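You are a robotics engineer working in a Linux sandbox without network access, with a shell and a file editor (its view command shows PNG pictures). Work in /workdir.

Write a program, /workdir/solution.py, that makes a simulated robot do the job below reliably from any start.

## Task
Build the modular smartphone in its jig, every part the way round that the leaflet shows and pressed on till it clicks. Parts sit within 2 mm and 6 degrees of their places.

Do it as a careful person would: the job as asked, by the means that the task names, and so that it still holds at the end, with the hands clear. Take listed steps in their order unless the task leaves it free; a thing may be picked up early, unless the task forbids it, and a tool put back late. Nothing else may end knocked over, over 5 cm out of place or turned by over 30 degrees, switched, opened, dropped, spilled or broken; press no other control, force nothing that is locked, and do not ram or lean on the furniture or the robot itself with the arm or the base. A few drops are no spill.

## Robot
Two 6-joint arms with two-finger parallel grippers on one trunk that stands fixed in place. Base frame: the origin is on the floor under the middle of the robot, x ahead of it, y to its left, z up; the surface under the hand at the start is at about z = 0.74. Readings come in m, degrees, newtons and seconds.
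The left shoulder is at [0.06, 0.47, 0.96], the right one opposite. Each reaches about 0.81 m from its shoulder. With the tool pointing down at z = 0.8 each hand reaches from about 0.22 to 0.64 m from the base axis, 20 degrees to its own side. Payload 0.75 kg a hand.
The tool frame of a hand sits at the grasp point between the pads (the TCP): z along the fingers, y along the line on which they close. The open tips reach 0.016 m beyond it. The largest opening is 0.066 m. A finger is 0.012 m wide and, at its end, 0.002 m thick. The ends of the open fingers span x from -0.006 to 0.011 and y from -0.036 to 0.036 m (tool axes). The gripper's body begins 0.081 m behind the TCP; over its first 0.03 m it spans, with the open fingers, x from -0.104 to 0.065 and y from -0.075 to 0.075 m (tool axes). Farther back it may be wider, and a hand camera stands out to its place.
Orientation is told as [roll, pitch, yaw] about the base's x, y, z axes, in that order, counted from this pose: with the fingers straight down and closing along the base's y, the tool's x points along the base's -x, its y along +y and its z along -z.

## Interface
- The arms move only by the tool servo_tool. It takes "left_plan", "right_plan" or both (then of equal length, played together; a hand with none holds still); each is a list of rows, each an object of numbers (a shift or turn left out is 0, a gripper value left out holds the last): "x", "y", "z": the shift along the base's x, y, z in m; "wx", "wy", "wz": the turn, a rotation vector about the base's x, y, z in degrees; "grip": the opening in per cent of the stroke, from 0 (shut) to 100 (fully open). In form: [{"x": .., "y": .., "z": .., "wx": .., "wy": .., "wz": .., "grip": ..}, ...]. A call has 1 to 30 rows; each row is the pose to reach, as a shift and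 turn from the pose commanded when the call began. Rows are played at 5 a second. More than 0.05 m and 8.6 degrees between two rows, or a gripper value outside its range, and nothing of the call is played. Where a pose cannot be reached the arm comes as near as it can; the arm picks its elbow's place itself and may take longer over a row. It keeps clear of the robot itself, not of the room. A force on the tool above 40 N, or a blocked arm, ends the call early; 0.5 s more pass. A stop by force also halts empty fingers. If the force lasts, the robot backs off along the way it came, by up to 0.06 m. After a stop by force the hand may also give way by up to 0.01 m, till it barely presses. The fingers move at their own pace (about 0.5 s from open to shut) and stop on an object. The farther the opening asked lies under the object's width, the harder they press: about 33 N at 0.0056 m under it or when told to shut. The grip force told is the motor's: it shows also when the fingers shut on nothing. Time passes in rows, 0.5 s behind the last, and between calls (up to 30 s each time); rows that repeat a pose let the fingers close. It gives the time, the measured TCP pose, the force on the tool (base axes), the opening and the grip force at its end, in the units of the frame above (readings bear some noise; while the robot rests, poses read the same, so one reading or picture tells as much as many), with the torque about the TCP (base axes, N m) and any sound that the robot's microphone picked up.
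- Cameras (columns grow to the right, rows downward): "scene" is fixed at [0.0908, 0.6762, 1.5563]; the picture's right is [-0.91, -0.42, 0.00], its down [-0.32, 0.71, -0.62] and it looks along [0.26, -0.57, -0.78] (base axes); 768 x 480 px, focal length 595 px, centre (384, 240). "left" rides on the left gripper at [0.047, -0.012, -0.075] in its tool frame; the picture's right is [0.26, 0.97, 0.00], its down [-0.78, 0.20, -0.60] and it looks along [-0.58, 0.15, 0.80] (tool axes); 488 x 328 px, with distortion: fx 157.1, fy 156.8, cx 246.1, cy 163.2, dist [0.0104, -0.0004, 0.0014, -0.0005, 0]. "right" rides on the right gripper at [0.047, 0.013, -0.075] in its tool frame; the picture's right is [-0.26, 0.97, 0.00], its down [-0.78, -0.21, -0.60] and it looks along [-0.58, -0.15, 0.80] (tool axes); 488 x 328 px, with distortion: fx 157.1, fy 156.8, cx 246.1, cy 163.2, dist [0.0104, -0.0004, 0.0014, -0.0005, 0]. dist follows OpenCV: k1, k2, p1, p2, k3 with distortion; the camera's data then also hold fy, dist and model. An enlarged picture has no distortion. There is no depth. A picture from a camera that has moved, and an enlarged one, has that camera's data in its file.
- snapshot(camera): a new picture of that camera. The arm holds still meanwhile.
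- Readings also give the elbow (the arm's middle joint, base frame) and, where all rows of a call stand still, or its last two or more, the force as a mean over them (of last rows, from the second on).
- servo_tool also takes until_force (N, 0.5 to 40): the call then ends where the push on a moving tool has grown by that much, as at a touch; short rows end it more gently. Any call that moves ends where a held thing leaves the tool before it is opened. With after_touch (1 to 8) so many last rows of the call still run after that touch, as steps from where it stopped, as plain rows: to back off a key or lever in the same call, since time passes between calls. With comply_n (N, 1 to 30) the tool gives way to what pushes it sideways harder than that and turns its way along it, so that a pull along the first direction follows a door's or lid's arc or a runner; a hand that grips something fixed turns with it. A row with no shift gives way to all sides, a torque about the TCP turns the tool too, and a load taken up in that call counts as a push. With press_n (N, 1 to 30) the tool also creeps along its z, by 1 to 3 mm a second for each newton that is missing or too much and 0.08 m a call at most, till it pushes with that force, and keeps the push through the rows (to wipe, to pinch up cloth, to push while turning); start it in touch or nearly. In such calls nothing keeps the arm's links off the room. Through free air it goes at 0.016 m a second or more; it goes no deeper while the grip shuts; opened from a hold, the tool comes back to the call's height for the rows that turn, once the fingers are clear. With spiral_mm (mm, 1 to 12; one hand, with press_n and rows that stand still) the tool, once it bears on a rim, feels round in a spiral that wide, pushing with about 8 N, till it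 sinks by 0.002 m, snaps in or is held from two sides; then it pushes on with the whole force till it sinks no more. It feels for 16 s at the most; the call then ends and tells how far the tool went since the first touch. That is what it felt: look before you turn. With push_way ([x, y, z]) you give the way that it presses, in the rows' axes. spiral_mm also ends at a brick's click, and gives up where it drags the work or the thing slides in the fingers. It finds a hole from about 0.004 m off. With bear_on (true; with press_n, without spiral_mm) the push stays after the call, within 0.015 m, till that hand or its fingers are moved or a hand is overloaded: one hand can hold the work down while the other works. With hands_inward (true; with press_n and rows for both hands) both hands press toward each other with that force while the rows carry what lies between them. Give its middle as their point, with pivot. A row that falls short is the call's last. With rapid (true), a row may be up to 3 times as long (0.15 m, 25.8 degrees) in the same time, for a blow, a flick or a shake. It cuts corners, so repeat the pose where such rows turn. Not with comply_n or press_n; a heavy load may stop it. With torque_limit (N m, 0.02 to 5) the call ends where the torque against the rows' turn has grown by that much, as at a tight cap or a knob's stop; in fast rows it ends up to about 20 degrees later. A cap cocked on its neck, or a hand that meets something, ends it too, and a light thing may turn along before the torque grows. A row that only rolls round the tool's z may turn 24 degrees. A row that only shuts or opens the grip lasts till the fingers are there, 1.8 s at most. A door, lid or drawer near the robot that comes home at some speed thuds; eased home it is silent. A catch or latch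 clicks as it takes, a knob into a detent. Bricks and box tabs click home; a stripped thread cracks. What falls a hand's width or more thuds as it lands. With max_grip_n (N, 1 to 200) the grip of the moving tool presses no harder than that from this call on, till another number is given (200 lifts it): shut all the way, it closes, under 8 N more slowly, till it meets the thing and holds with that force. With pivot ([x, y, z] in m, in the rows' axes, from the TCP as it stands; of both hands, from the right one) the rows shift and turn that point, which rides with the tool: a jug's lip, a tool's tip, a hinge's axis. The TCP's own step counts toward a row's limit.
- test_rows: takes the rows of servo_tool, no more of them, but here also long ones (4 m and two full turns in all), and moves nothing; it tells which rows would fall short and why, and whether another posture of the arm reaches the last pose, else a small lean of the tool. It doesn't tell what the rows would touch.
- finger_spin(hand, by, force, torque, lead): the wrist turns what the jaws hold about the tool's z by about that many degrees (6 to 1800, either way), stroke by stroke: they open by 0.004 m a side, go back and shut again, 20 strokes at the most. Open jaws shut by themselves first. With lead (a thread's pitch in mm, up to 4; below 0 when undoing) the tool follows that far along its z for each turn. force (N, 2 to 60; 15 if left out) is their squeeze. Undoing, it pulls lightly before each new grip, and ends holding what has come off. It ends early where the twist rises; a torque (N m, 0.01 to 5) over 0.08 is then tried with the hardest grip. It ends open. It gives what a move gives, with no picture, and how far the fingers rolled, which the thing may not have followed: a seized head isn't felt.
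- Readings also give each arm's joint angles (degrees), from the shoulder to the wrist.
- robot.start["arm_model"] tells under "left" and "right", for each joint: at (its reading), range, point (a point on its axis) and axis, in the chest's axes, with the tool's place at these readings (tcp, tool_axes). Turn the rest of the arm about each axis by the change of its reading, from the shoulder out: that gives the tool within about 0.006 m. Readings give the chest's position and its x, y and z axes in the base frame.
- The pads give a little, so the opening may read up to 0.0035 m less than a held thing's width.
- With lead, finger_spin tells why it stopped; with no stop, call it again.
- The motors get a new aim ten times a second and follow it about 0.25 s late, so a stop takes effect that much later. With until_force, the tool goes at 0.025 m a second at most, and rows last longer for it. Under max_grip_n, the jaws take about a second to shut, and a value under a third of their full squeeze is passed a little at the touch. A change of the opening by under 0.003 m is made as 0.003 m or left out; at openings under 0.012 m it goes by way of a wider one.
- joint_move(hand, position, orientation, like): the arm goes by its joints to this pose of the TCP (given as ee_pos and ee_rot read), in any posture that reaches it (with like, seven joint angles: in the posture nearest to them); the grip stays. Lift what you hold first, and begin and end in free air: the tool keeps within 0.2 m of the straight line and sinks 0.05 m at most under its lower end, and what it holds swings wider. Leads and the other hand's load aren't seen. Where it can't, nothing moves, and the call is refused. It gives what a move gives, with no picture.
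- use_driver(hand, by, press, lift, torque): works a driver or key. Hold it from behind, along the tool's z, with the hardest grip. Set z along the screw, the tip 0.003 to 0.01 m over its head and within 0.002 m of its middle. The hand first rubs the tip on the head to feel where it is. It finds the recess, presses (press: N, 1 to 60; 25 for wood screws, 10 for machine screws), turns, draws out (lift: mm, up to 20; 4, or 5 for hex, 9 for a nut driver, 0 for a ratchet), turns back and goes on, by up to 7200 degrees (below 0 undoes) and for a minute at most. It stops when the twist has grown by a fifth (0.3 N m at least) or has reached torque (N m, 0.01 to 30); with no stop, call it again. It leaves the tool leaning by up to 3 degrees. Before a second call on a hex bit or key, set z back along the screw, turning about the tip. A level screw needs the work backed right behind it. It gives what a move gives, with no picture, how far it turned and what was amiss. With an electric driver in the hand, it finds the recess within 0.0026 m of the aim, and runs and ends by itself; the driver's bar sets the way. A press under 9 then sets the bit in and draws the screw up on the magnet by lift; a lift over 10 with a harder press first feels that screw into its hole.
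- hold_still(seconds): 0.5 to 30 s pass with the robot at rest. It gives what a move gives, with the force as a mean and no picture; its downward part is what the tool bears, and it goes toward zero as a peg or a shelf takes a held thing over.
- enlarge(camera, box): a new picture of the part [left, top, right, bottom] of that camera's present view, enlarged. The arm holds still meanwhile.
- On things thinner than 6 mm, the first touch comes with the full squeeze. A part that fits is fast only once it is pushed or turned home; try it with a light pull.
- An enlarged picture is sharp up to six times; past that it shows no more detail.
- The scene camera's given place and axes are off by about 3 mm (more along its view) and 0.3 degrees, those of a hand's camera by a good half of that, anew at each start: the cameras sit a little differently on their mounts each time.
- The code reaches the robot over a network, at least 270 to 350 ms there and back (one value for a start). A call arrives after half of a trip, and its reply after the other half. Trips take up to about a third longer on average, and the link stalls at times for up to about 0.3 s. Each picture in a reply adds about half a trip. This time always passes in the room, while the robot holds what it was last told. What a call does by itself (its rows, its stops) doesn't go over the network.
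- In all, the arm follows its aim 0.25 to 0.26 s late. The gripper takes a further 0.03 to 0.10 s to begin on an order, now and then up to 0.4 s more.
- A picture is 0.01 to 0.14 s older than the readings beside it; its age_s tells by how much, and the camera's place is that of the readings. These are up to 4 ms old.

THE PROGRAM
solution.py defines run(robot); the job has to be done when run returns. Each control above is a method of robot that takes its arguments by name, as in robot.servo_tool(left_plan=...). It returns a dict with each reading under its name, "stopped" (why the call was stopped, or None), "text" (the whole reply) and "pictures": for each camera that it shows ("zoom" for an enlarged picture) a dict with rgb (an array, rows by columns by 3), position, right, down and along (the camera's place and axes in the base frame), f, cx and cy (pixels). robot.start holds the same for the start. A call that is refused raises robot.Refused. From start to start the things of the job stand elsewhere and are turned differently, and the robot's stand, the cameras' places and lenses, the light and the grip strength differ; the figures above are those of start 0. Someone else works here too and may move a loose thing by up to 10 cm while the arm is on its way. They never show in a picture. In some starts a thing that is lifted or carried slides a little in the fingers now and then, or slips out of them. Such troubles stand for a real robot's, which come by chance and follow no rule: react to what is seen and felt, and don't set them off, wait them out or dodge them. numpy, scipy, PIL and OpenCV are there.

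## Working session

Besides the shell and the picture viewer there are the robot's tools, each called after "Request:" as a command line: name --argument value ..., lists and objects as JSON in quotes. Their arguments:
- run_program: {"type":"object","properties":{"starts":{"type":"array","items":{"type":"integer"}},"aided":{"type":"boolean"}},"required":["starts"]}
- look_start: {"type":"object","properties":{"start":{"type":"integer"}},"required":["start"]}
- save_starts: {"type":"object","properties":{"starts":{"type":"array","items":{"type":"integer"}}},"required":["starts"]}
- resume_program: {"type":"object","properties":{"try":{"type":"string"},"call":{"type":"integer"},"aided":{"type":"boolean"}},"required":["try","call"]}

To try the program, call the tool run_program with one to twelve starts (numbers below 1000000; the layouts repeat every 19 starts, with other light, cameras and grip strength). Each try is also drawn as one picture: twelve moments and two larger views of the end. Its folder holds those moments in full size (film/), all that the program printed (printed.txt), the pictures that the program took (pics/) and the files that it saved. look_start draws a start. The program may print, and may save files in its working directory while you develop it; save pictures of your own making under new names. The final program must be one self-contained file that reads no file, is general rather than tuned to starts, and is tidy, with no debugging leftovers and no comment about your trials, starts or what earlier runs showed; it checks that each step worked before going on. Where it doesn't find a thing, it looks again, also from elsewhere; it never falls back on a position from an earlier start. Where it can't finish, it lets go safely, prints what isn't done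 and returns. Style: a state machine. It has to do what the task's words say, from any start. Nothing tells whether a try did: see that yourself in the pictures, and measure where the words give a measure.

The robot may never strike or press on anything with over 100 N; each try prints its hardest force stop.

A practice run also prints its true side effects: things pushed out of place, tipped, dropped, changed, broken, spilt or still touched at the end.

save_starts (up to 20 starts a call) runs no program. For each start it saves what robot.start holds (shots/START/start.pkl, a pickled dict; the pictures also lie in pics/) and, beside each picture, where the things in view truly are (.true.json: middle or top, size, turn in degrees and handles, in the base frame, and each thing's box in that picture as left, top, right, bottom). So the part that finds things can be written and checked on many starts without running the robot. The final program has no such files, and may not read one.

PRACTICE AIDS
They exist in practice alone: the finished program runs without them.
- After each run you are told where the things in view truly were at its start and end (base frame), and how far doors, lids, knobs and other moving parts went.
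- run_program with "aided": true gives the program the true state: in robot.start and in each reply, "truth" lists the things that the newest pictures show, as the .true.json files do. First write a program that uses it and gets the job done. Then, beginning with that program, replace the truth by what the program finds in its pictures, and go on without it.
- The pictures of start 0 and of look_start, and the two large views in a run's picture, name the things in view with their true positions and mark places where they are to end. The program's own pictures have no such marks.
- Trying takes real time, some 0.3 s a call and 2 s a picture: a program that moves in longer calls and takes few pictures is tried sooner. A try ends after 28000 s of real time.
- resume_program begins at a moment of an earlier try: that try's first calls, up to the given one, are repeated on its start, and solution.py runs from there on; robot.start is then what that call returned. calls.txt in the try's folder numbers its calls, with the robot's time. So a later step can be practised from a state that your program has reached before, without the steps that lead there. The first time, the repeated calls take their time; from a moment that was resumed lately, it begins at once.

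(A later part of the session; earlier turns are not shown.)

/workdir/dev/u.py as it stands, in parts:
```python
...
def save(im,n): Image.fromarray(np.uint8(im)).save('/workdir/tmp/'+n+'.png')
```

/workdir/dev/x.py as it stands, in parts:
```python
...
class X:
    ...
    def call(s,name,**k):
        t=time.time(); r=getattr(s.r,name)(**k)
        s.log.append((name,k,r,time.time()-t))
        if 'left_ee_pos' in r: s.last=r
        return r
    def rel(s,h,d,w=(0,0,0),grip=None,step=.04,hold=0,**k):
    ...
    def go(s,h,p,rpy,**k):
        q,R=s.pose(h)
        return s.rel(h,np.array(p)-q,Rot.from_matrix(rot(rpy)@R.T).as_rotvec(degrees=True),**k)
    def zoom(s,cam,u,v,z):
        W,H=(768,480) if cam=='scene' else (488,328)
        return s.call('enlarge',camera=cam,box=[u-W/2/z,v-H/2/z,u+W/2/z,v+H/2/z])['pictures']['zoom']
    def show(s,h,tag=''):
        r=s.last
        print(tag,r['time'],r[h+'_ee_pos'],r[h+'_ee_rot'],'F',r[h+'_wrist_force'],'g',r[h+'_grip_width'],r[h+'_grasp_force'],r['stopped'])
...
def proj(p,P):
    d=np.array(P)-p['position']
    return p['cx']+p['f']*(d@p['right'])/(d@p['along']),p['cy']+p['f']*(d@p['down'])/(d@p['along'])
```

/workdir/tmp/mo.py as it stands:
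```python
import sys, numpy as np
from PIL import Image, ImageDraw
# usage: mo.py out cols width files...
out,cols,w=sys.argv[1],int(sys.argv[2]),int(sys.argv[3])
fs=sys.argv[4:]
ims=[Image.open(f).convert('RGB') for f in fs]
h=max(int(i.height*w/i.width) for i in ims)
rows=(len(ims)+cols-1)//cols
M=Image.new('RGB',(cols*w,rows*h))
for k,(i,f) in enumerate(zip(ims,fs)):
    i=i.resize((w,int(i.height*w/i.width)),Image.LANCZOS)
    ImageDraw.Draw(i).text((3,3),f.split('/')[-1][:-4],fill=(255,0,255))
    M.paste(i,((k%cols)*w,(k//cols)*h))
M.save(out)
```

View /workdir/tmp/a.png

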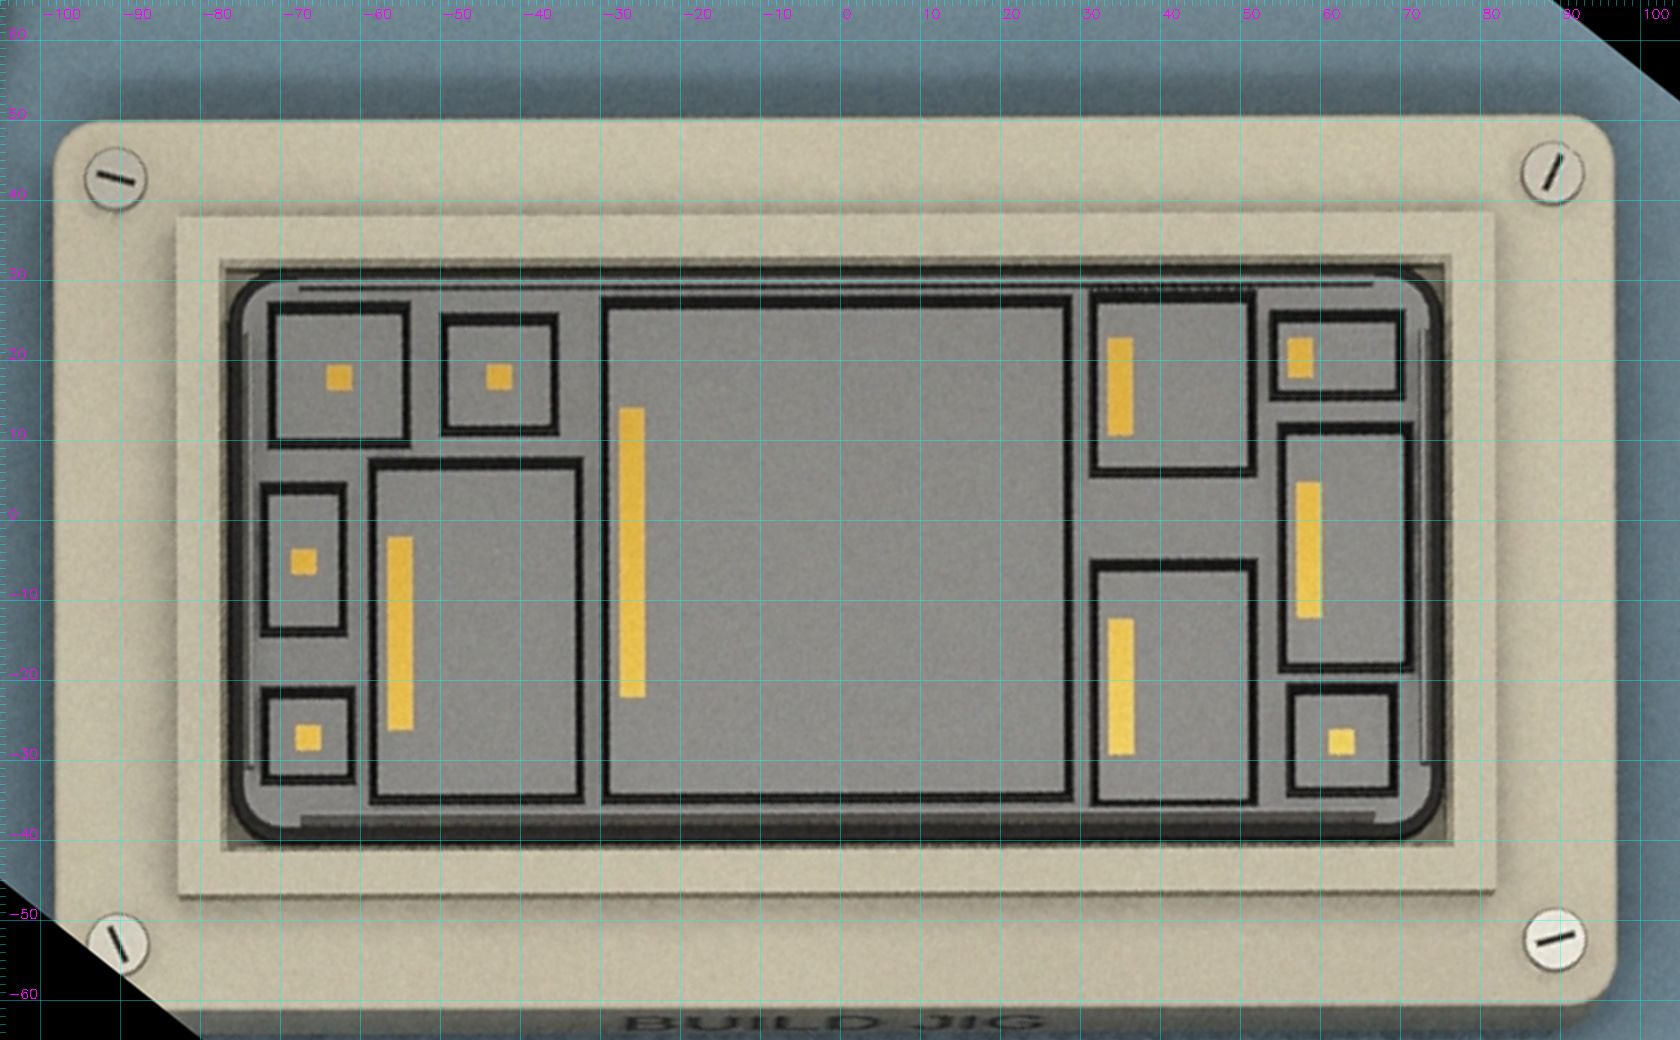

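```bash
cd /workdir
cat > solution.py <<'E'
import sys; sys.path.insert(0,'/workdir/dev')
from x import *
def run(robot):
    x=X(robot)
    T={t['name']:t for t in robot.start['truth']}
    J=np.array([0.423,0.14,0.757])
    x.go('right',[0.3,-0.45,1.0],[0,0,0])
    h='left'
    def pic(tag,z=2.5,u=246,v=110):
        x.zoom(h,u,v,z); x.log[-1][1]['tag']=tag
    x.go(h,J+[0,0,.15],[0,0,0]); x.show(h)
    x.go(h,J+[0,0,.05],[0,0,0]); x.show(h); pic('a')
    for i in range(6):
        x.call('hold_still',seconds=.5); x.show(h,'hold'); pic('hold')
    for ax in range(3):
        for sg in (1,-1):
            for i in range(8):
                d=np.zeros(3); d[ax]=sg*.001
                x.rel(h,d,hold=2); x.show(h,f'{ax}{sg}'); pic(f'{ax}{sg}')
    for ax in range(3):
        for sg in (1,-1):
            for i in range(4):
                d=np.zeros(3); d[ax]=sg*1
                x.rel(h,[0,0,0],d,hold=2); x.show(h,f'w{ax}{sg}'); pic(f'w{ax}{sg}')
    for dy,yaw,pit in ((.05,0,0),(-.05,0,0),(.04,90,0),(-.04,90,0),(-.04,-90,0),(.04,-90,0),(0,0,-25)):
        x.go(h,J+[0,dy,.04],[0,pit,yaw]); x.call('hold_still',seconds=1); x.show(h,'view'); pic('view',3); pic('view',1.5)
    x.go(h,J+[0,0,.15],[0,0,0])
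    for n in ['green logic board','blue socket board','gold camera','grey earpiece','white card reader','copper vibration module','chip shield','black lens bezel','orange back shell']:
        for yaw in (0,90):
            x.go(h,np.array(T[n]['centre'])+[0,0,.045 if 'shell' in n else .03],[0,0,yaw+(T[n]['yaw']+90)]); x.call('hold_still',seconds=1); x.show(h,n); pic(n,4 if 'shell' not in n else 2,v=120); pic(n,1.3)
    x.go(h,[.3,.5,1],[0,0,0])
    h='right'
    for n in ['large silver camera','small red camera','black speaker box','purple headphone module','amber flex strip','slim black battery']:
        for yaw in (0,-90):
            x.go(h,np.array(T[n]['centre'])+[0,0,.03],[0,0,yaw+(T[n]['yaw']+90)]); x.call('hold_still',seconds=1); x.show(h,n); pic(n,4 if 'flex' not in n and 'batt' not in n else 2.5,v=120); pic(n,1.3)
    x.save()
E
```

```text
(no output)
```

Request:
run_program --starts '[3]' --aided true

```text
start 3: the program crashed; ended at 207 s after 193 calls; force stops 0; side effects: none; picture: runs/006_start3/film.png
truly, at the start (base frame, m): slim black battery middle [0.3, -0.275, 0.743], turned -71.0 degrees; green logic board middle [0.445, 0.375, 0.754], turned -75.0 degrees; blue socket board middle [0.316, 0.336, 0.755], turned -75.0 degrees; large silver camera middle [0.319, -0.009, 0.755], turned -86.0 degrees; gold camera middle [0.366, 0.416, 0.755], turned -75.0 degrees; small red camera middle [0.323, -0.069, 0.755], turned -86.0 degrees; grey earpiece middle [0.377, 0.357, 0.754], turned -75.0 degrees; black speaker box middle [0.407, -0.118, 0.755], turned -86.0 degrees; white card reader middle [0.351, 0.474, 0.754], turned -75.0 degrees; purple headphone module middle [0.333, -0.129, 0.755], turned -86.0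 degrees; copper vibration module middle [0.434, 0.434, 0.754], turned -75.0 degrees; chip shield middle [0.419, 0.492, 0.754], turned -75.0 degrees; amber flex strip middle [0.261, -0.074, 0.755], turned -86.0 degrees; orange back shell middle [0.3, 0.146, 0.751], turned -73.0 degrees; black lens bezel middle [0.29, 0.432, 0.754], turned -75.0 degrees; smartphone frame middle [0.423, 0.14, 0.757], turned -90.0 degrees
truly, at the end (base frame, m): slim black battery middle [0.3, -0.275, 0.743], turned -71.0 degrees; green logic board middle [0.445, 0.375, 0.754], turned -75.0 degrees; blue socket board middle [0.316, 0.336, 0.755], turned -75.0 degrees; large silver camera middle [0.319, -0.009, 0.755], turned -86.0 degrees; gold camera middle [0.366, 0.416, 0.755], turned -75.0 degrees; small red camera middle [0.323, -0.069, 0.755], turned -86.0 degrees; grey earpiece middle [0.377, 0.357, 0.754], turned -75.0 degrees; black speaker box middle [0.407, -0.118, 0.755], turned -86.0 degrees; white card reader middle [0.351, 0.474, 0.754], turned -75.0 degrees; purple headphone module middle [0.333, -0.129, 0.755], turned -86.0 degrees; copper vibration module middle [0.434, 0.434, 0.754], turned -75.0 degrees; chip shield middle [0.419, 0.492, 0.754], turned -75.0 degrees; amber flex strip middle [0.261, -0.074, 0.755], turned -86.0 degrees; orange back shell middle [0.3, 0.146, 0.751], turned -73.0 degrees; black lens bezel middle [0.29, 0.432, 0.754], turned -75.0 degrees; module board middle [0.366, 0.416, 0.746], turned -75.0 degrees
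one
w2-1 155.6 [0.4214, 0.1472, 0.796] [0.3, 0.3, 3.6] F [1.3, -1.0, -2.0] g 0.066 0.1 None
w2-1 157.6 [0.4216, 0.1473, 0.7962] [0.3, 0.3, 2.7] F [1.7, -1.7, -2.0] g 0.066 0.1 None
w2-1 159.6 [0.4213, 0.1471, 0.7965] [0.3, 0.3, 1.4] F [1.2, -0.9, -1.4] g 0.066 0.0 None
w2-1 161.6 [0.4214, 0.1471, 0.7965] [0.3, 0.2, 0.5] F [0.8, -2.2, -1.6] g 0.066 0.0 None
view 165.2 [0.4224, 0.1864, 0.7986] [-0.6, 0.2, -0.3] F [3.3, -3.5, -2.7] g 0.066 0.1 None
view 169.6 [0.4236, 0.0935, 0.8018] [-0.1, -0.6, -0.7] F [-3.7, 4.8, 0.8] g 0.066 0.0 None
view 176.0 [0.4215, 0.1766, 0.7905] [0.7, -2.2, 90.0] F [3.3, -3.3, -2.6] g 0.066 0.1 None
view 180.2 [0.4263, 0.1034, 0.8048] [-0.6, -0.1, 89.9] F [-4.5, 4.5, 1.2] g 0.066 0.2 None
view 188.6 [0.4235, 0.0997, 0.7962] [-1.8, 2.5, -88.7] F [-3.8, 3.6, 0.6] g 0.066 0.1 None
view 193.0 [0.4193, 0.1777, 0.7904] [-0.7, 0.1, -90.9] F [3.5, -3.8, -2.3] g 0.066 0.1 None
view 199.2 [0.4259, 0.1435, 0.8046] [2.5, -25.7, -0.1] F [-2.3, 3.0, 1.0] g 0.066 0.2 None
green logic board 206.1 [0.4474, 0.3705, 0.7905] [-0.9, -0.6, 14.9] F [1.4, -1.0, 1.1] g 0.066 0.0 None
Traceback (most recent call last):
  File "solution.py", line 30, in run
    x.go(h,np.array(T[n]['centre'])+[0,0,.045 if 'shell' in n else .03],[0,0,yaw+(T[n]['yaw']+90)]); x.call('hold_still',seconds=1); x.show(h,n); pic(n,4 if 'shell' not in n else 2,v=120); pic(n,1.3)
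                                                                                                                                                                                             ~~~^^^^^^^
  File "solution.py", line 10, in pic
    x.zoom(h,u,v,z); x.log[-1][1]['tag']=tag
    ~~~~~~^^^^^^^^^
  File "/workdir/dev/x.py", line 28, in zoom
    return s.call('enlarge',camera=cam,box=[u-W/2/z,v-H/2/z,u+W/2/z,v+H/2/z])['pictures']['zoom']
           ~~~~~~^^^^^^^^^^^^^^^^^^^^^^^^^^^^^^^^^^^^^^^^^^^^^^^^^^^^^^^^^^^^
  File "/workdir/dev/x.py", line 10, in call
    t=time.time(); r=getattr(s.r,name)(**k)
                     ~~~~~~~~~~~~~~~~~^^^^^
Refused: -16.153846153846146 is not a number from 0 to 328
```

```bash
cd /workdir; head -82 runs/006*/printed.txt | cut -c1-90
```

```text
 4.4 [0.4199, 0.1382, 0.9092] [0.1, 0.4, 0.1] F [-5.0, 4.1, -0.6] g 0.066 0.1 None
 5.8 [0.4238, 0.1408, 0.8078] [-0.8, -0.5, 0.1] F [0.5, -1.0, 1.2] g 0.066 0.0 None
hold 7.7 [0.4238, 0.1411, 0.8072] [-0.8, -0.6, 0.1] F [0.3, -0.9, 1.5] g 0.066 0.3 None
hold 9.6 [0.4236, 0.1414, 0.8068] [-0.7, -0.5, 0.1] F [0.6, -0.5, 1.5] g 0.066 0.0 None
hold 11.5 [0.4235, 0.1417, 0.8065] [-0.7, -0.5, 0.1] F [0.8, -0.4, 1.2] g 0.066 0.1 None
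hold 13.4 [0.4234, 0.142, 0.8061] [-0.7, -0.4, 0.1] F [-0.4, -0.9, 0.7] g 0.066 0.1 None
hold 15.3 [0.4233, 0.1422, 0.8059] [-0.6, -0.4, 0.1] F [-0.2, 0.7, 1.0] g 0.066 0.1 None
hold 17.2 [0.4232, 0.1425, 0.8056] [-0.6, -0.4, 0.1] F [-0.1, -0.7, 0.6] g 0.066 0.0 None
01 19.2 [0.423, 0.1429, 0.8054] [-0.5, -0.3, 0.1] F [-2.4, 0.6, 0.1] g 0.066 0.0 None
01 21.2 [0.4228, 0.1433, 0.805] [-0.4, -0.2, 0.1] F [-3.3, 2.9, 0.0] g 0.066 0.1 None
01 23.2 [0.4231, 0.1433, 0.805] [-0.4, -0.2, 0.1] F [-2.7, 1.6, 0.7] g 0.066 0.1 None
01 25.2 [0.4231, 0.1439, 0.805] [-0.3, -0.1, 0.0] F [-3.0, 2.3, 0.8] g 0.066 0.0 None
01 27.3 [0.424, 0.1439, 0.8039] [-0.3, 0.0, 0.0] F [-4.2, 3.5, 0.8] g 0.066 0.0 None
01 29.3 [0.4256, 0.144, 0.8035] [-0.3, 0.0, 0.0] F [-3.4, 3.5, 1.3] g 0.066 0.1 None
01 31.3 [0.4258, 0.1441, 0.8037] [-0.2, 0.0, 0.0] F [-4.1, 3.7, -0.1] g 0.066 0.0 None
01 33.3 [0.4279, 0.1434, 0.8041] [-0.2, 0.0, 0.0] F [-4.1, 2.9, 0.1] g 0.066 0.1 None
0-1 35.3 [0.4285, 0.1432, 0.8043] [-0.3, -0.1, 0.0] F [-1.2, 1.6, 1.9] g 0.066 0.1 None
0-1 37.3 [0.4287, 0.1432, 0.8041] [-0.4, -0.1, 0.0] F [0.7, -0.9, 0.8] g 0.066 0.0 None
0-1 39.5 [0.4285, 0.1433, 0.8039] [-0.3, -0.1, 0.0] F [1.7, -1.4, -0.3] g 0.066 0.1 None
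0-1 41.5 [0.4277, 0.1437, 0.8026] [-0.3, -0.1, 0.0] F [2.2, -1.2, 0.2] g 0.066 0.0 None
0-1 43.5 [0.4268, 0.1446, 0.8014] [-0.3, 0.0, 0.0] F [2.8, -2.5, -0.3] g 0.066 0.0 None
0-1 45.6 [0.4261, 0.1452, 0.8004] [-0.2, 0.1, 0.0] F [4.1, -2.8, 0.1] g 0.066 0.1 None
0-1 47.6 [0.4258, 0.1453, 0.8003] [-0.2, 0.1, 0.0] F [3.6, -1.5, -0.3] g 0.066 0.1 None
0-1 49.6 [0.4249, 0.1459, 0.7994] [-0.1, 0.2, 0.0] F [4.4, -3.0, -1.0] g 0.066 0.0 None
11 51.6 [0.4239, 0.1468, 0.7984] [0.0, 0.3, 0.0] F [3.4, -2.5, -1.8] g 0.066 0.1 None
11 53.6 [0.4234, 0.147, 0.7977] [0.0, 0.3, 0.0] F [4.0, -3.2, -1.8] g 0.066 0.1 None
11 55.6 [0.4232, 0.1472, 0.7975] [0.0, 0.3, 0.0] F [4.3, -3.3, -0.9] g 0.066 0.2 None
11 57.6 [0.4216, 0.1485, 0.7961] [0.1, 0.4, 0.0] F [3.6, -2.8, -1.3] g 0.066 0.0 None
11 59.6 [0.4203, 0.1496, 0.7953] [0.2, 0.5, 0.0] F [4.5, -4.5, -1.9] g 0.066 0.1 None
11 61.6 [0.4202, 0.1498, 0.7954] [0.2, 0.5, 0.0] F [4.3, -3.3, -2.1] g 0.066 0.0 None
11 63.8 [0.4201, 0.15, 0.7957] [0.2, 0.5, 0.0] F [4.3, -3.8, -0.9] g 0.066 0.0 None
11 65.8 [0.4197, 0.1506, 0.7954] [0.2, 0.5, 0.0] F [3.8, -5.0, -2.3] g 0.066 0.0 None
1-1 67.8 [0.4196, 0.151, 0.7956] [0.2, 0.5, 0.0] F [3.4, -2.2, -2.6] g 0.066 0.0 None
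1-1 69.8 [0.4194, 0.1515, 0.7958] [0.3, 0.6, 0.0] F [0.9, 0.0, -1.5] g 0.066 0.1 None
1-1 71.8 [0.4196, 0.1514, 0.7963] [0.3, 0.6, 0.0] F [-0.3, -0.3, -0.8] g 0.066 0.1 None
1-1 73.8 [0.4197, 0.1513, 0.7966] [0.2, 0.5, 0.0] F [0.2, -0.7, -1.1] g 0.066 0.1 None
1-1 75.8 [0.4198, 0.1512, 0.797] [0.2, 0.5, 0.0] F [-1.4, 0.7, -2.1] g 0.066 0.1 None
1-1 77.8 [0.4201, 0.1508, 0.7978] [0.3, 0.6, 0.0] F [-2.2, 2.4, 0.2] g 0.066 0.0 None
1-1 79.8 [0.4213, 0.1493, 0.7999] [0.1, 0.4, 0.0] F [-1.8, 1.9, -0.8] g 0.066 0.0 None
1-1 81.7 [0.4226, 0.1482, 0.8011] [0.0, 0.3, 0.0] F [-2.2, 3.0, -1.3] g 0.066 0.0 None
21 83.7 [0.4228, 0.1478, 0.8016] [0.0, 0.2, 0.0] F [-3.1, 3.6, -1.0] g 0.066 0.1 None
21 85.7 [0.4227, 0.1476, 0.8018] [0.0, 0.3, 0.0] F [-1.2, 1.7, -0.8] g 0.066 0.1 None
21 87.7 [0.4226, 0.1474, 0.8021] [0.0, 0.3, 0.0] F [-1.1, 1.3, 0.2] g 0.066 0.0 None
21 89.7 [0.4224, 0.1476, 0.8025] [0.1, 0.4, 0.0] F [-0.8, 0.4, -0.8] g 0.066 0.0 None
21 91.7 [0.4222, 0.1476, 0.8027] [0.2, 0.4, 0.0] F [-0.3, -0.2, -0.8] g 0.066 0.1 None
21 93.7 [0.422, 0.1477, 0.8032] [0.2, 0.5, 0.0] F [-2.1, 0.9, -0.6] g 0.066 0.1 None
21 95.7 [0.4221, 0.1474, 0.8036] [0.2, 0.5, 0.0] F [2.0, -0.3, -1.3] g 0.066 0.1 None
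21 97.7 [0.4216, 0.1475, 0.8039] [0.3, 0.6, 0.0] F [1.1, -0.3, -1.5] g 0.066 0.0 None
2-1 99.7 [0.4216, 0.1473, 0.8043] [0.3, 0.5, 0.0] F [1.8, -1.4, -1.3] g 0.066 0.1 None
2-1 101.7 [0.4222, 0.1469, 0.8044] [0.1, 0.4, 0.0] F [0.9, -0.7, -1.0] g 0.066 0.1 None
2-1 103.6 [0.4226, 0.1461, 0.8046] [-0.1, 0.2, 0.0] F [1.8, -1.6, -0.5] g 0.066 0.0 None
2-1 105.6 [0.423, 0.1456, 0.8046] [-0.2, 0.0, 0.0] F [2.0, -1.1, -0.3] g 0.066 0.0 None
2-1 107.6 [0.4228, 0.1456, 0.8045] [-0.2, 0.0, 0.0] F [1.8, -1.3, -0.2] g 0.066 0.0 None
2-1 109.6 [0.4227, 0.1457, 0.8047] [-0.2, 0.0, -0.1] F [-0.4, 0.1, -0.8] g 0.066 0.0 None
2-1 111.6 [0.423, 0.1454, 0.8047] [-0.3, -0.1, -0.1] F [0.0, 0.6, -0.5] g 0.066 0.1 None
2-1 113.6 [0.4235, 0.1446, 0.8045] [-0.4, -0.2, -0.1] F [-2.2, 1.3, 0.7] g 0.066 0.0 None
w01 115.6 [0.4236, 0.1466, 0.8042] [0.3, -0.4, 0.0] F [-3.5, 3.2, 0.9] g 0.066 0.2 None
w01 117.6 [0.4214, 0.1465, 0.8037] [1.6, -0.2, -0.1] F [-3.5, 4.0, 0.7] g 0.066 0.0 None
w01 119.5 [0.4216, 0.1471, 0.8035] [2.5, -0.3, 0.0] F [-3.7, 3.5, 0.8] g 0.066 0.1 None
w01 121.6 [0.4224, 0.1467, 0.8032] [3.3, -0.3, 0.0] F [-3.5, 4.0, 1.2] g 0.066 0.1 None
w0-1 123.6 [0.4224, 0.1437, 0.8032] [2.5, -0.3, 0.1] F [0.2, -0.5, 0.7] g 0.066 0.1 None
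w0-1 125.6 [0.4216, 0.1414, 0.8013] [1.7, -0.2, -0.4] F [3.0, -3.9, 0.2] g 0.066 0.0 None
w0-1 127.6 [0.4204, 0.1427, 0.7973] [0.9, 0.1, -0.3] F [4.3, -2.7, -1.4] g 0.066 0.0 None
w0-1 129.6 [0.4199, 0.1426, 0.7951] [0.2, 0.1, -0.2] F [3.5, -3.7, -3.0] g 0.066 0.1 None
w11 131.6 [0.4181, 0.1447, 0.7955] [0.2, 1.3, -0.3] F [-1.0, 0.3, -1.1] g 0.066 0.1 None
w11 133.6 [0.4186, 0.1454, 0.7984] [0.2, 2.0, -0.3] F [-2.3, 2.0, -0.2] g 0.066 0.1 None
w11 135.6 [0.4184, 0.1448, 0.8017] [-0.1, 2.9, -0.1] F [-4.5, 2.4, 0.1] g 0.066 0.0 None
w11 137.6 [0.4191, 0.1434, 0.8025] [-0.3, 3.7, -0.3] F [-5.0, 2.4, 1.0] g 0.066 0.0 None
w1-1 139.6 [0.4222, 0.143, 0.8025] [-0.4, 2.9, -0.2] F [1.1, 0.7, 0.3] g 0.066 0.0 None
w1-1 141.6 [0.4248, 0.1439, 0.8014] [-0.3, 1.9, -0.2] F [2.9, -1.7, 1.3] g 0.066 0.1 None
w1-1 143.5 [0.4238, 0.1464, 0.7947] [-0.1, 1.2, -0.2] F [3.8, -2.9, -1.4] g 0.066 0.0 None
w1-1 145.5 [0.423, 0.1468, 0.7945] [0.0, 0.5, -0.2] F [5.1, -4.3, -2.5] g 0.066 0.0 None
w21 147.5 [0.4231, 0.1469, 0.7956] [0.0, 0.4, 0.9] F [4.8, -3.3, -1.8] g 0.066 0.0 None
w21 149.6 [0.4233, 0.147, 0.7958] [0.0, 0.3, 1.9] F [3.0, -2.7, -1.4] g 0.066 0.1 None
w21 151.6 [0.4233, 0.1469, 0.7953] [-0.1, 0.1, 3.0] F [4.9, -4.1, -1.4] g 0.066 0.1 None
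w21 153.6 [0.4211, 0.1472, 0.7957] [0.3, 0.5, 3.7] F [1.1, 0.1, -1.2] g 0.066 0.1 None
w2-1 155.6 [0.4214, 0.1472, 0.796] [0.3, 0.3, 3.6] F [1.3, -1.0, -2.0] g 0.066 0.1 None
w2-1 157.6 [0.4216, 0.1473, 0.7962] [0.3, 0.3, 2.7] F [1.7, -1.7, -2.0] g 0.066 0.1 None
w2-1 159.6 [0.4213, 0.1471, 0.7965] [0.3, 0.3, 1.4] F [1.2, -0.9, -1.4] g 0.066 0.0 None
w2-1 161.6 [0.4214, 0.1471, 0.7965] [0.3, 0.2, 0.5] F [0.8, -2.2, -1.6] g 0.066 0.0 None
view 165.2 [0.4224, 0.1864, 0.7986] [-0.6, 0.2, -0.3] F [3.3, -3.5, -2.7] g 0.066 0.1 None
view 169.6 [0.4236, 0.0935, 0.8018] [-0.1, -0.6, -0.7] F [-3.7, 4.8, 0.8] g 0.066 0.0 None
```

```bash
cd /workdir; P=runs/006_start3/pics; ls $P | grep png | tail -17 | tr '\n' ' '; L=($(ls $P/*zoom.png | tail -15)); python3 tmp/mo.py tmp/a.png 2 800 ${L[0]} ${L[4]} ${L[8]} ${L[14]}
```

```text
183_zoom.png 185_zoom.png 188_zoom.png 189_zoom.png 193_zoom.png 194_zoom.png 197_zoom.png 198_zoom.png 202_zoom.png 203_zoom.png 206_zoom.png 207_zoom.png 211_zoom.png 212_zoom.png 215_zoom.png 216_zoom.png 221_zoom.png 
```

View /workdir/tmp/a.png

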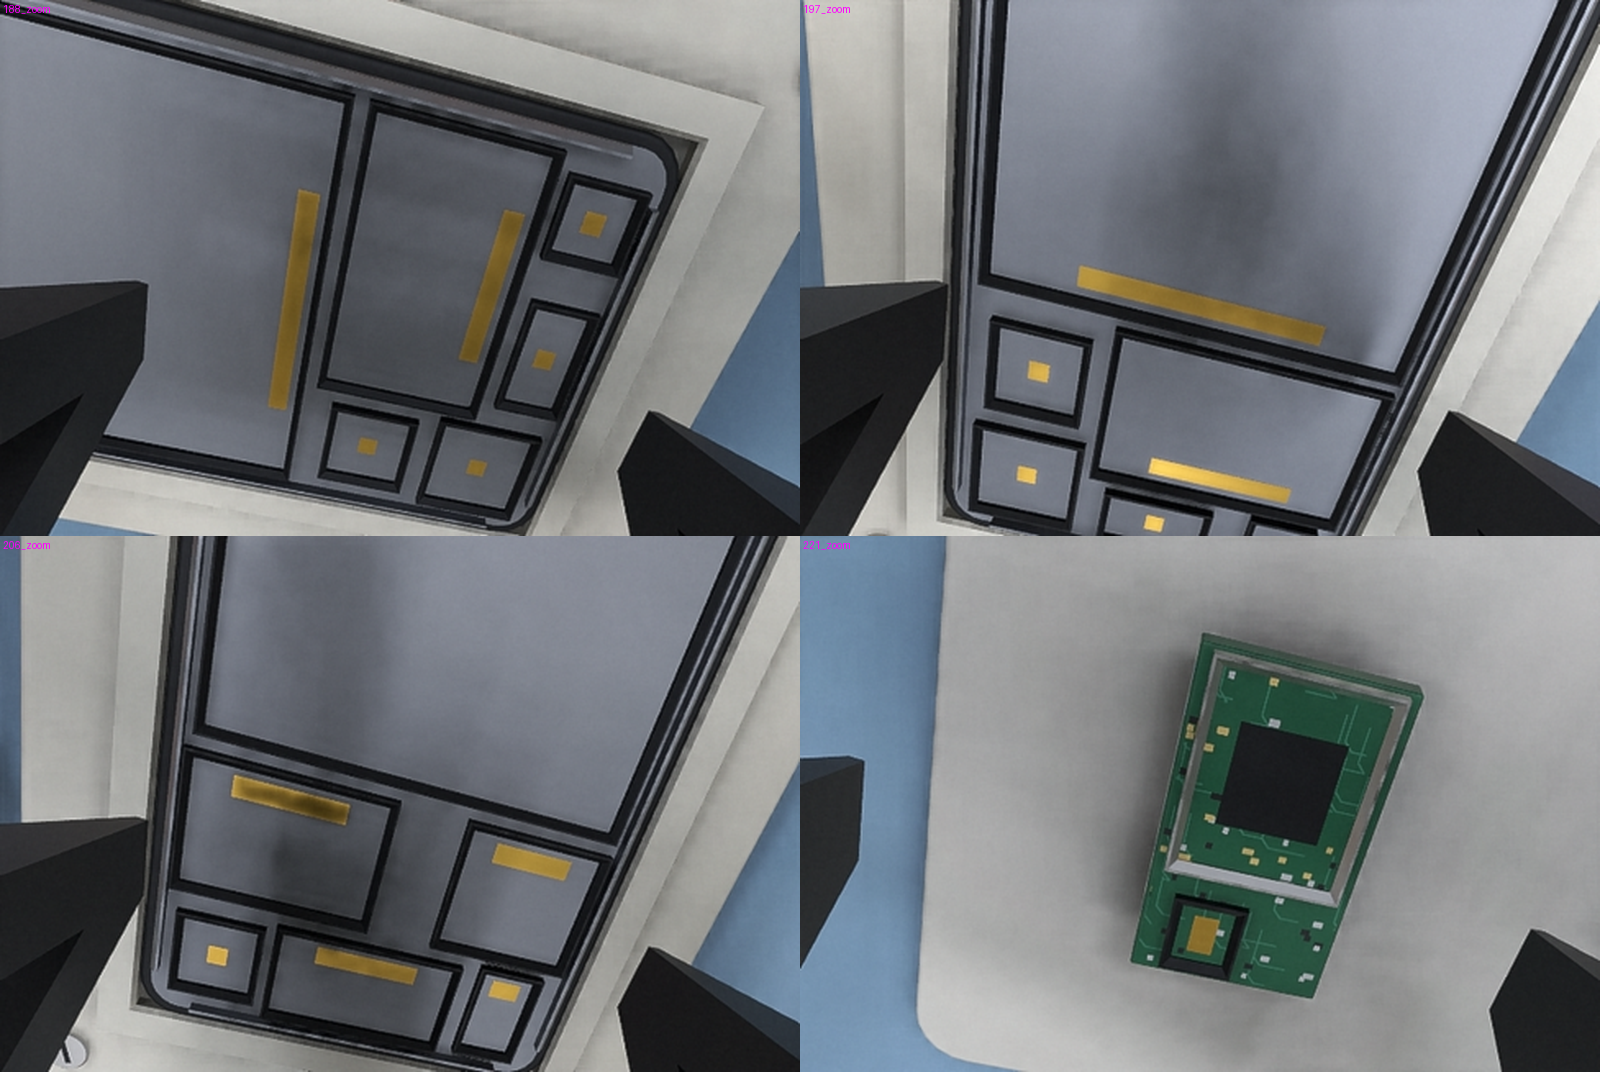

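```bash
cd /workdir; python3 - <<'E'
s=open('dev/x.py').read()
s=s.replace("        return s.call('enlarge'","        u=float(np.clip(u,W/2/z+.01,W-W/2/z-.01)); v=float(np.clip(v,H/2/z+.01,H-H/2/z-.01))\n        return s.call('enlarge'")
open('dev/x.py','w').write(s)
E
cat > solution.py <<'E'
import sys; sys.path.insert(0,'/workdir/dev')
from x import *
def run(robot):
    x=X(robot)
    try: body(x,robot)
    finally: x.save()
def body(x,robot):
    T={t['name']:t for t in robot.start['truth']}
    J=np.array([0.423,0.14,0.757])
    x.go('right',[0.3,-0.45,1.0],[0,0,0])
    def pic(tag,z=2.5,u=246,v=110):
        x.zoom(h,u,v,z); x.log[-1][1]['tag']=tag
    for h,names in (('left',['green logic board','blue socket board','gold camera','grey earpiece','white card reader','copper vibration module','chip shield','black lens bezel','orange back shell']),('right',['large silver camera','small red camera','black speaker box','purple headphone module','amber flex strip','slim black battery'])):
        x.go(h,np.array(T[names[0]]['centre'])+[0,0,.15],[0,0,0])
        for n in names:
            for yaw in (0,90 if h=='left' else -90):
                x.go(h,np.array(T[n]['centre'])+[0,0,.05 if 'shell' in n else .035],[0,0,yaw+(T[n]['yaw']+90)]); x.call('hold_still',seconds=1)
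                pic(n,2 if 'shell' in n else 2.5 if 'flex' in n or 'batt' in n else 4.5,v=116); pic(n,1.3)
        x.go(h,[.33,.41 if h=='left' else -.05,.86],[0,0,0])
        for g in (100,70,40,20,8,0):
            x.rel(h,[0,0,0],grip=g,hold=3); x.show(h); pic('finger',3,v=140)
        x.rel(h,[0,0,0],grip=100,hold=3)
        x.go(h,[.25,.7 if h=='left' else -.7,1],[0,0,0])
    sc=x.call('snapshot',camera='scene')['pictures']['scene']
    for n in ['gold camera','small red camera','orange back shell','slim black battery']:
        x.zoom('scene',*proj(sc,T[n]['centre']),3 if 'camera' in n else 6)
    x.zoom('scene',*proj(sc,J),5)
E
```

```text
(no output)
```

Request:
run_program --starts '[3]' --aided true

```text
start 3: the program ran to its end; ended at 240 s after 159 calls; force stops 0; side effects: none; picture: runs/007_start3/film.png
truly, at the start (base frame, m): slim black battery middle [0.3, -0.275, 0.743], turned -71.0 degrees; green logic board middle [0.445, 0.375, 0.754], turned -75.0 degrees; blue socket board middle [0.316, 0.336, 0.755], turned -75.0 degrees; large silver camera middle [0.319, -0.009, 0.755], turned -86.0 degrees; gold camera middle [0.366, 0.416, 0.755], turned -75.0 degrees; small red camera middle [0.323, -0.069, 0.755], turned -86.0 degrees; grey earpiece middle [0.377, 0.357, 0.754], turned -75.0 degrees; black speaker box middle [0.407, -0.118, 0.755], turned -86.0 degrees; white card reader middle [0.351, 0.474, 0.754], turned -75.0 degrees; purple headphone module middle [0.333, -0.129, 0.755], turned -86.0 degrees; copper vibration module middle [0.434, 0.434, 0.754], turned -75.0 degrees; chip shield middle [0.419, 0.492, 0.754], turned -75.0 degrees; amber flex strip middle [0.261, -0.074, 0.755], turned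 -86.0 degrees; orange back shell middle [0.3, 0.146, 0.751], turned -73.0 degrees; black lens bezel middle [0.29, 0.432, 0.754], turned -75.0 degrees; smartphone frame middle [0.423, 0.14, 0.757], turned -90.0 degrees
truly, at the end (base frame, m): slim black battery middle [0.3, -0.275, 0.743], turned -71.0 degrees; green logic board middle [0.445, 0.375, 0.754], turned -75.0 degrees; blue socket board middle [0.316, 0.336, 0.755], turned -75.0 degrees; large silver camera middle [0.319, -0.009, 0.755], turned -86.0 degrees; gold camera middle [0.366, 0.416, 0.755], turned -75.0 degrees; small red camera middle [0.323, -0.069, 0.755], turned -86.0 degrees; grey earpiece middle [0.377, 0.357, 0.754], turned -75.0 degrees; black speaker box middle [0.407, -0.118, 0.755], turned -86.0 degrees; white card reader middle [0.351, 0.474, 0.754], turned -75.0 degrees; purple headphone module middle [0.333, -0.129, 0.755], turned -86.0 degrees; chip shield middle [0.419, 0.492, 0.754], turned -75.0 degrees; orange back shell middle [0.3, 0.146, 0.751], turned -73.0 degrees; black lens bezel middle [0.29, 0.432, 0.754], turned -75.0 degrees; small blue plug middle [0.268, -0.52, 0.744], turned 0.0 degrees; large yellow plug middle [0.318, -0.521, 0.744], turned 0.0 degrees; small red plug middle [0.368, -0.52, 0.744], turned 0.0 degrees
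 120.1 [0.3317, 0.4023, 0.8622] [-0.3, 2.9, 0.1] F [1.4, -0.9, -2.1] g 0.066 0.0 None
 122.5 [0.3317, 0.4027, 0.8631] [-0.4, 2.7, 0.0] F [2.0, -1.5, -1.5] g 0.046 0.1 None
 124.9 [0.3318, 0.403, 0.8633] [-0.5, 2.7, -0.1] F [3.1, -2.1, -1.2] g 0.026 0.1 None
 127.3 [0.332, 0.4037, 0.8634] [-0.3, 2.6, -0.3] F [2.1, 0.1, -0.7] g 0.013 0.1 None
 129.5 [0.3328, 0.4032, 0.8636] [-0.4, 2.3, -0.2] F [2.8, -1.1, -1.2] g 0.006 0.2 None
 131.7 [0.3308, 0.4037, 0.8636] [-0.3, 2.8, -0.2] F [-0.2, -0.6, -0.7] g 0.0 26.0 None
 217.5 [0.3292, -0.055, 0.8576] [-0.2, 0.9, -0.9] F [-3.1, -5.4, -0.6] g 0.066 0.0 None
 219.9 [0.3294, -0.0545, 0.8576] [-0.1, 0.9, -0.2] F [-2.2, -3.8, 0.0] g 0.046 0.1 None
 222.3 [0.3288, -0.0537, 0.8575] [0.0, 1.0, -0.3] F [-1.6, -1.8, 0.2] g 0.026 0.0 None
 224.7 [0.3293, -0.054, 0.8575] [-0.1, 0.9, -0.2] F [-2.8, -4.6, -0.1] g 0.013 0.1 None
 227.1 [0.3295, -0.0537, 0.8571] [-0.1, 0.9, -0.2] F [-0.6, -1.5, 0.3] g 0.006 0.0 None
 229.5 [0.3297, -0.0534, 0.8574] [0.0, 0.8, -0.2] F [-1.0, -1.0, 0.4] g 0.0 26.1 None
```

```bash
cd /workdir; P=runs/007_start3/pics; L=($(ls $P/*zoom.png)); echo ${#L[@]}; python3 tmp/mo.py tmp/a.png 4 400 $(for i in 0 2 4 6 8 10 12 14 16 18 20 22 24 26 28 30 32 34; do echo ${L[$i]}; done) ${L[38]} ${L[40]};  python3 tmp/mo.py tmp/b.png 4 400 $(for i in 42 44 46 48 50 52 54 56 58 60 62 64; do echo ${L[$i]}; done)
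```

```text
77
```

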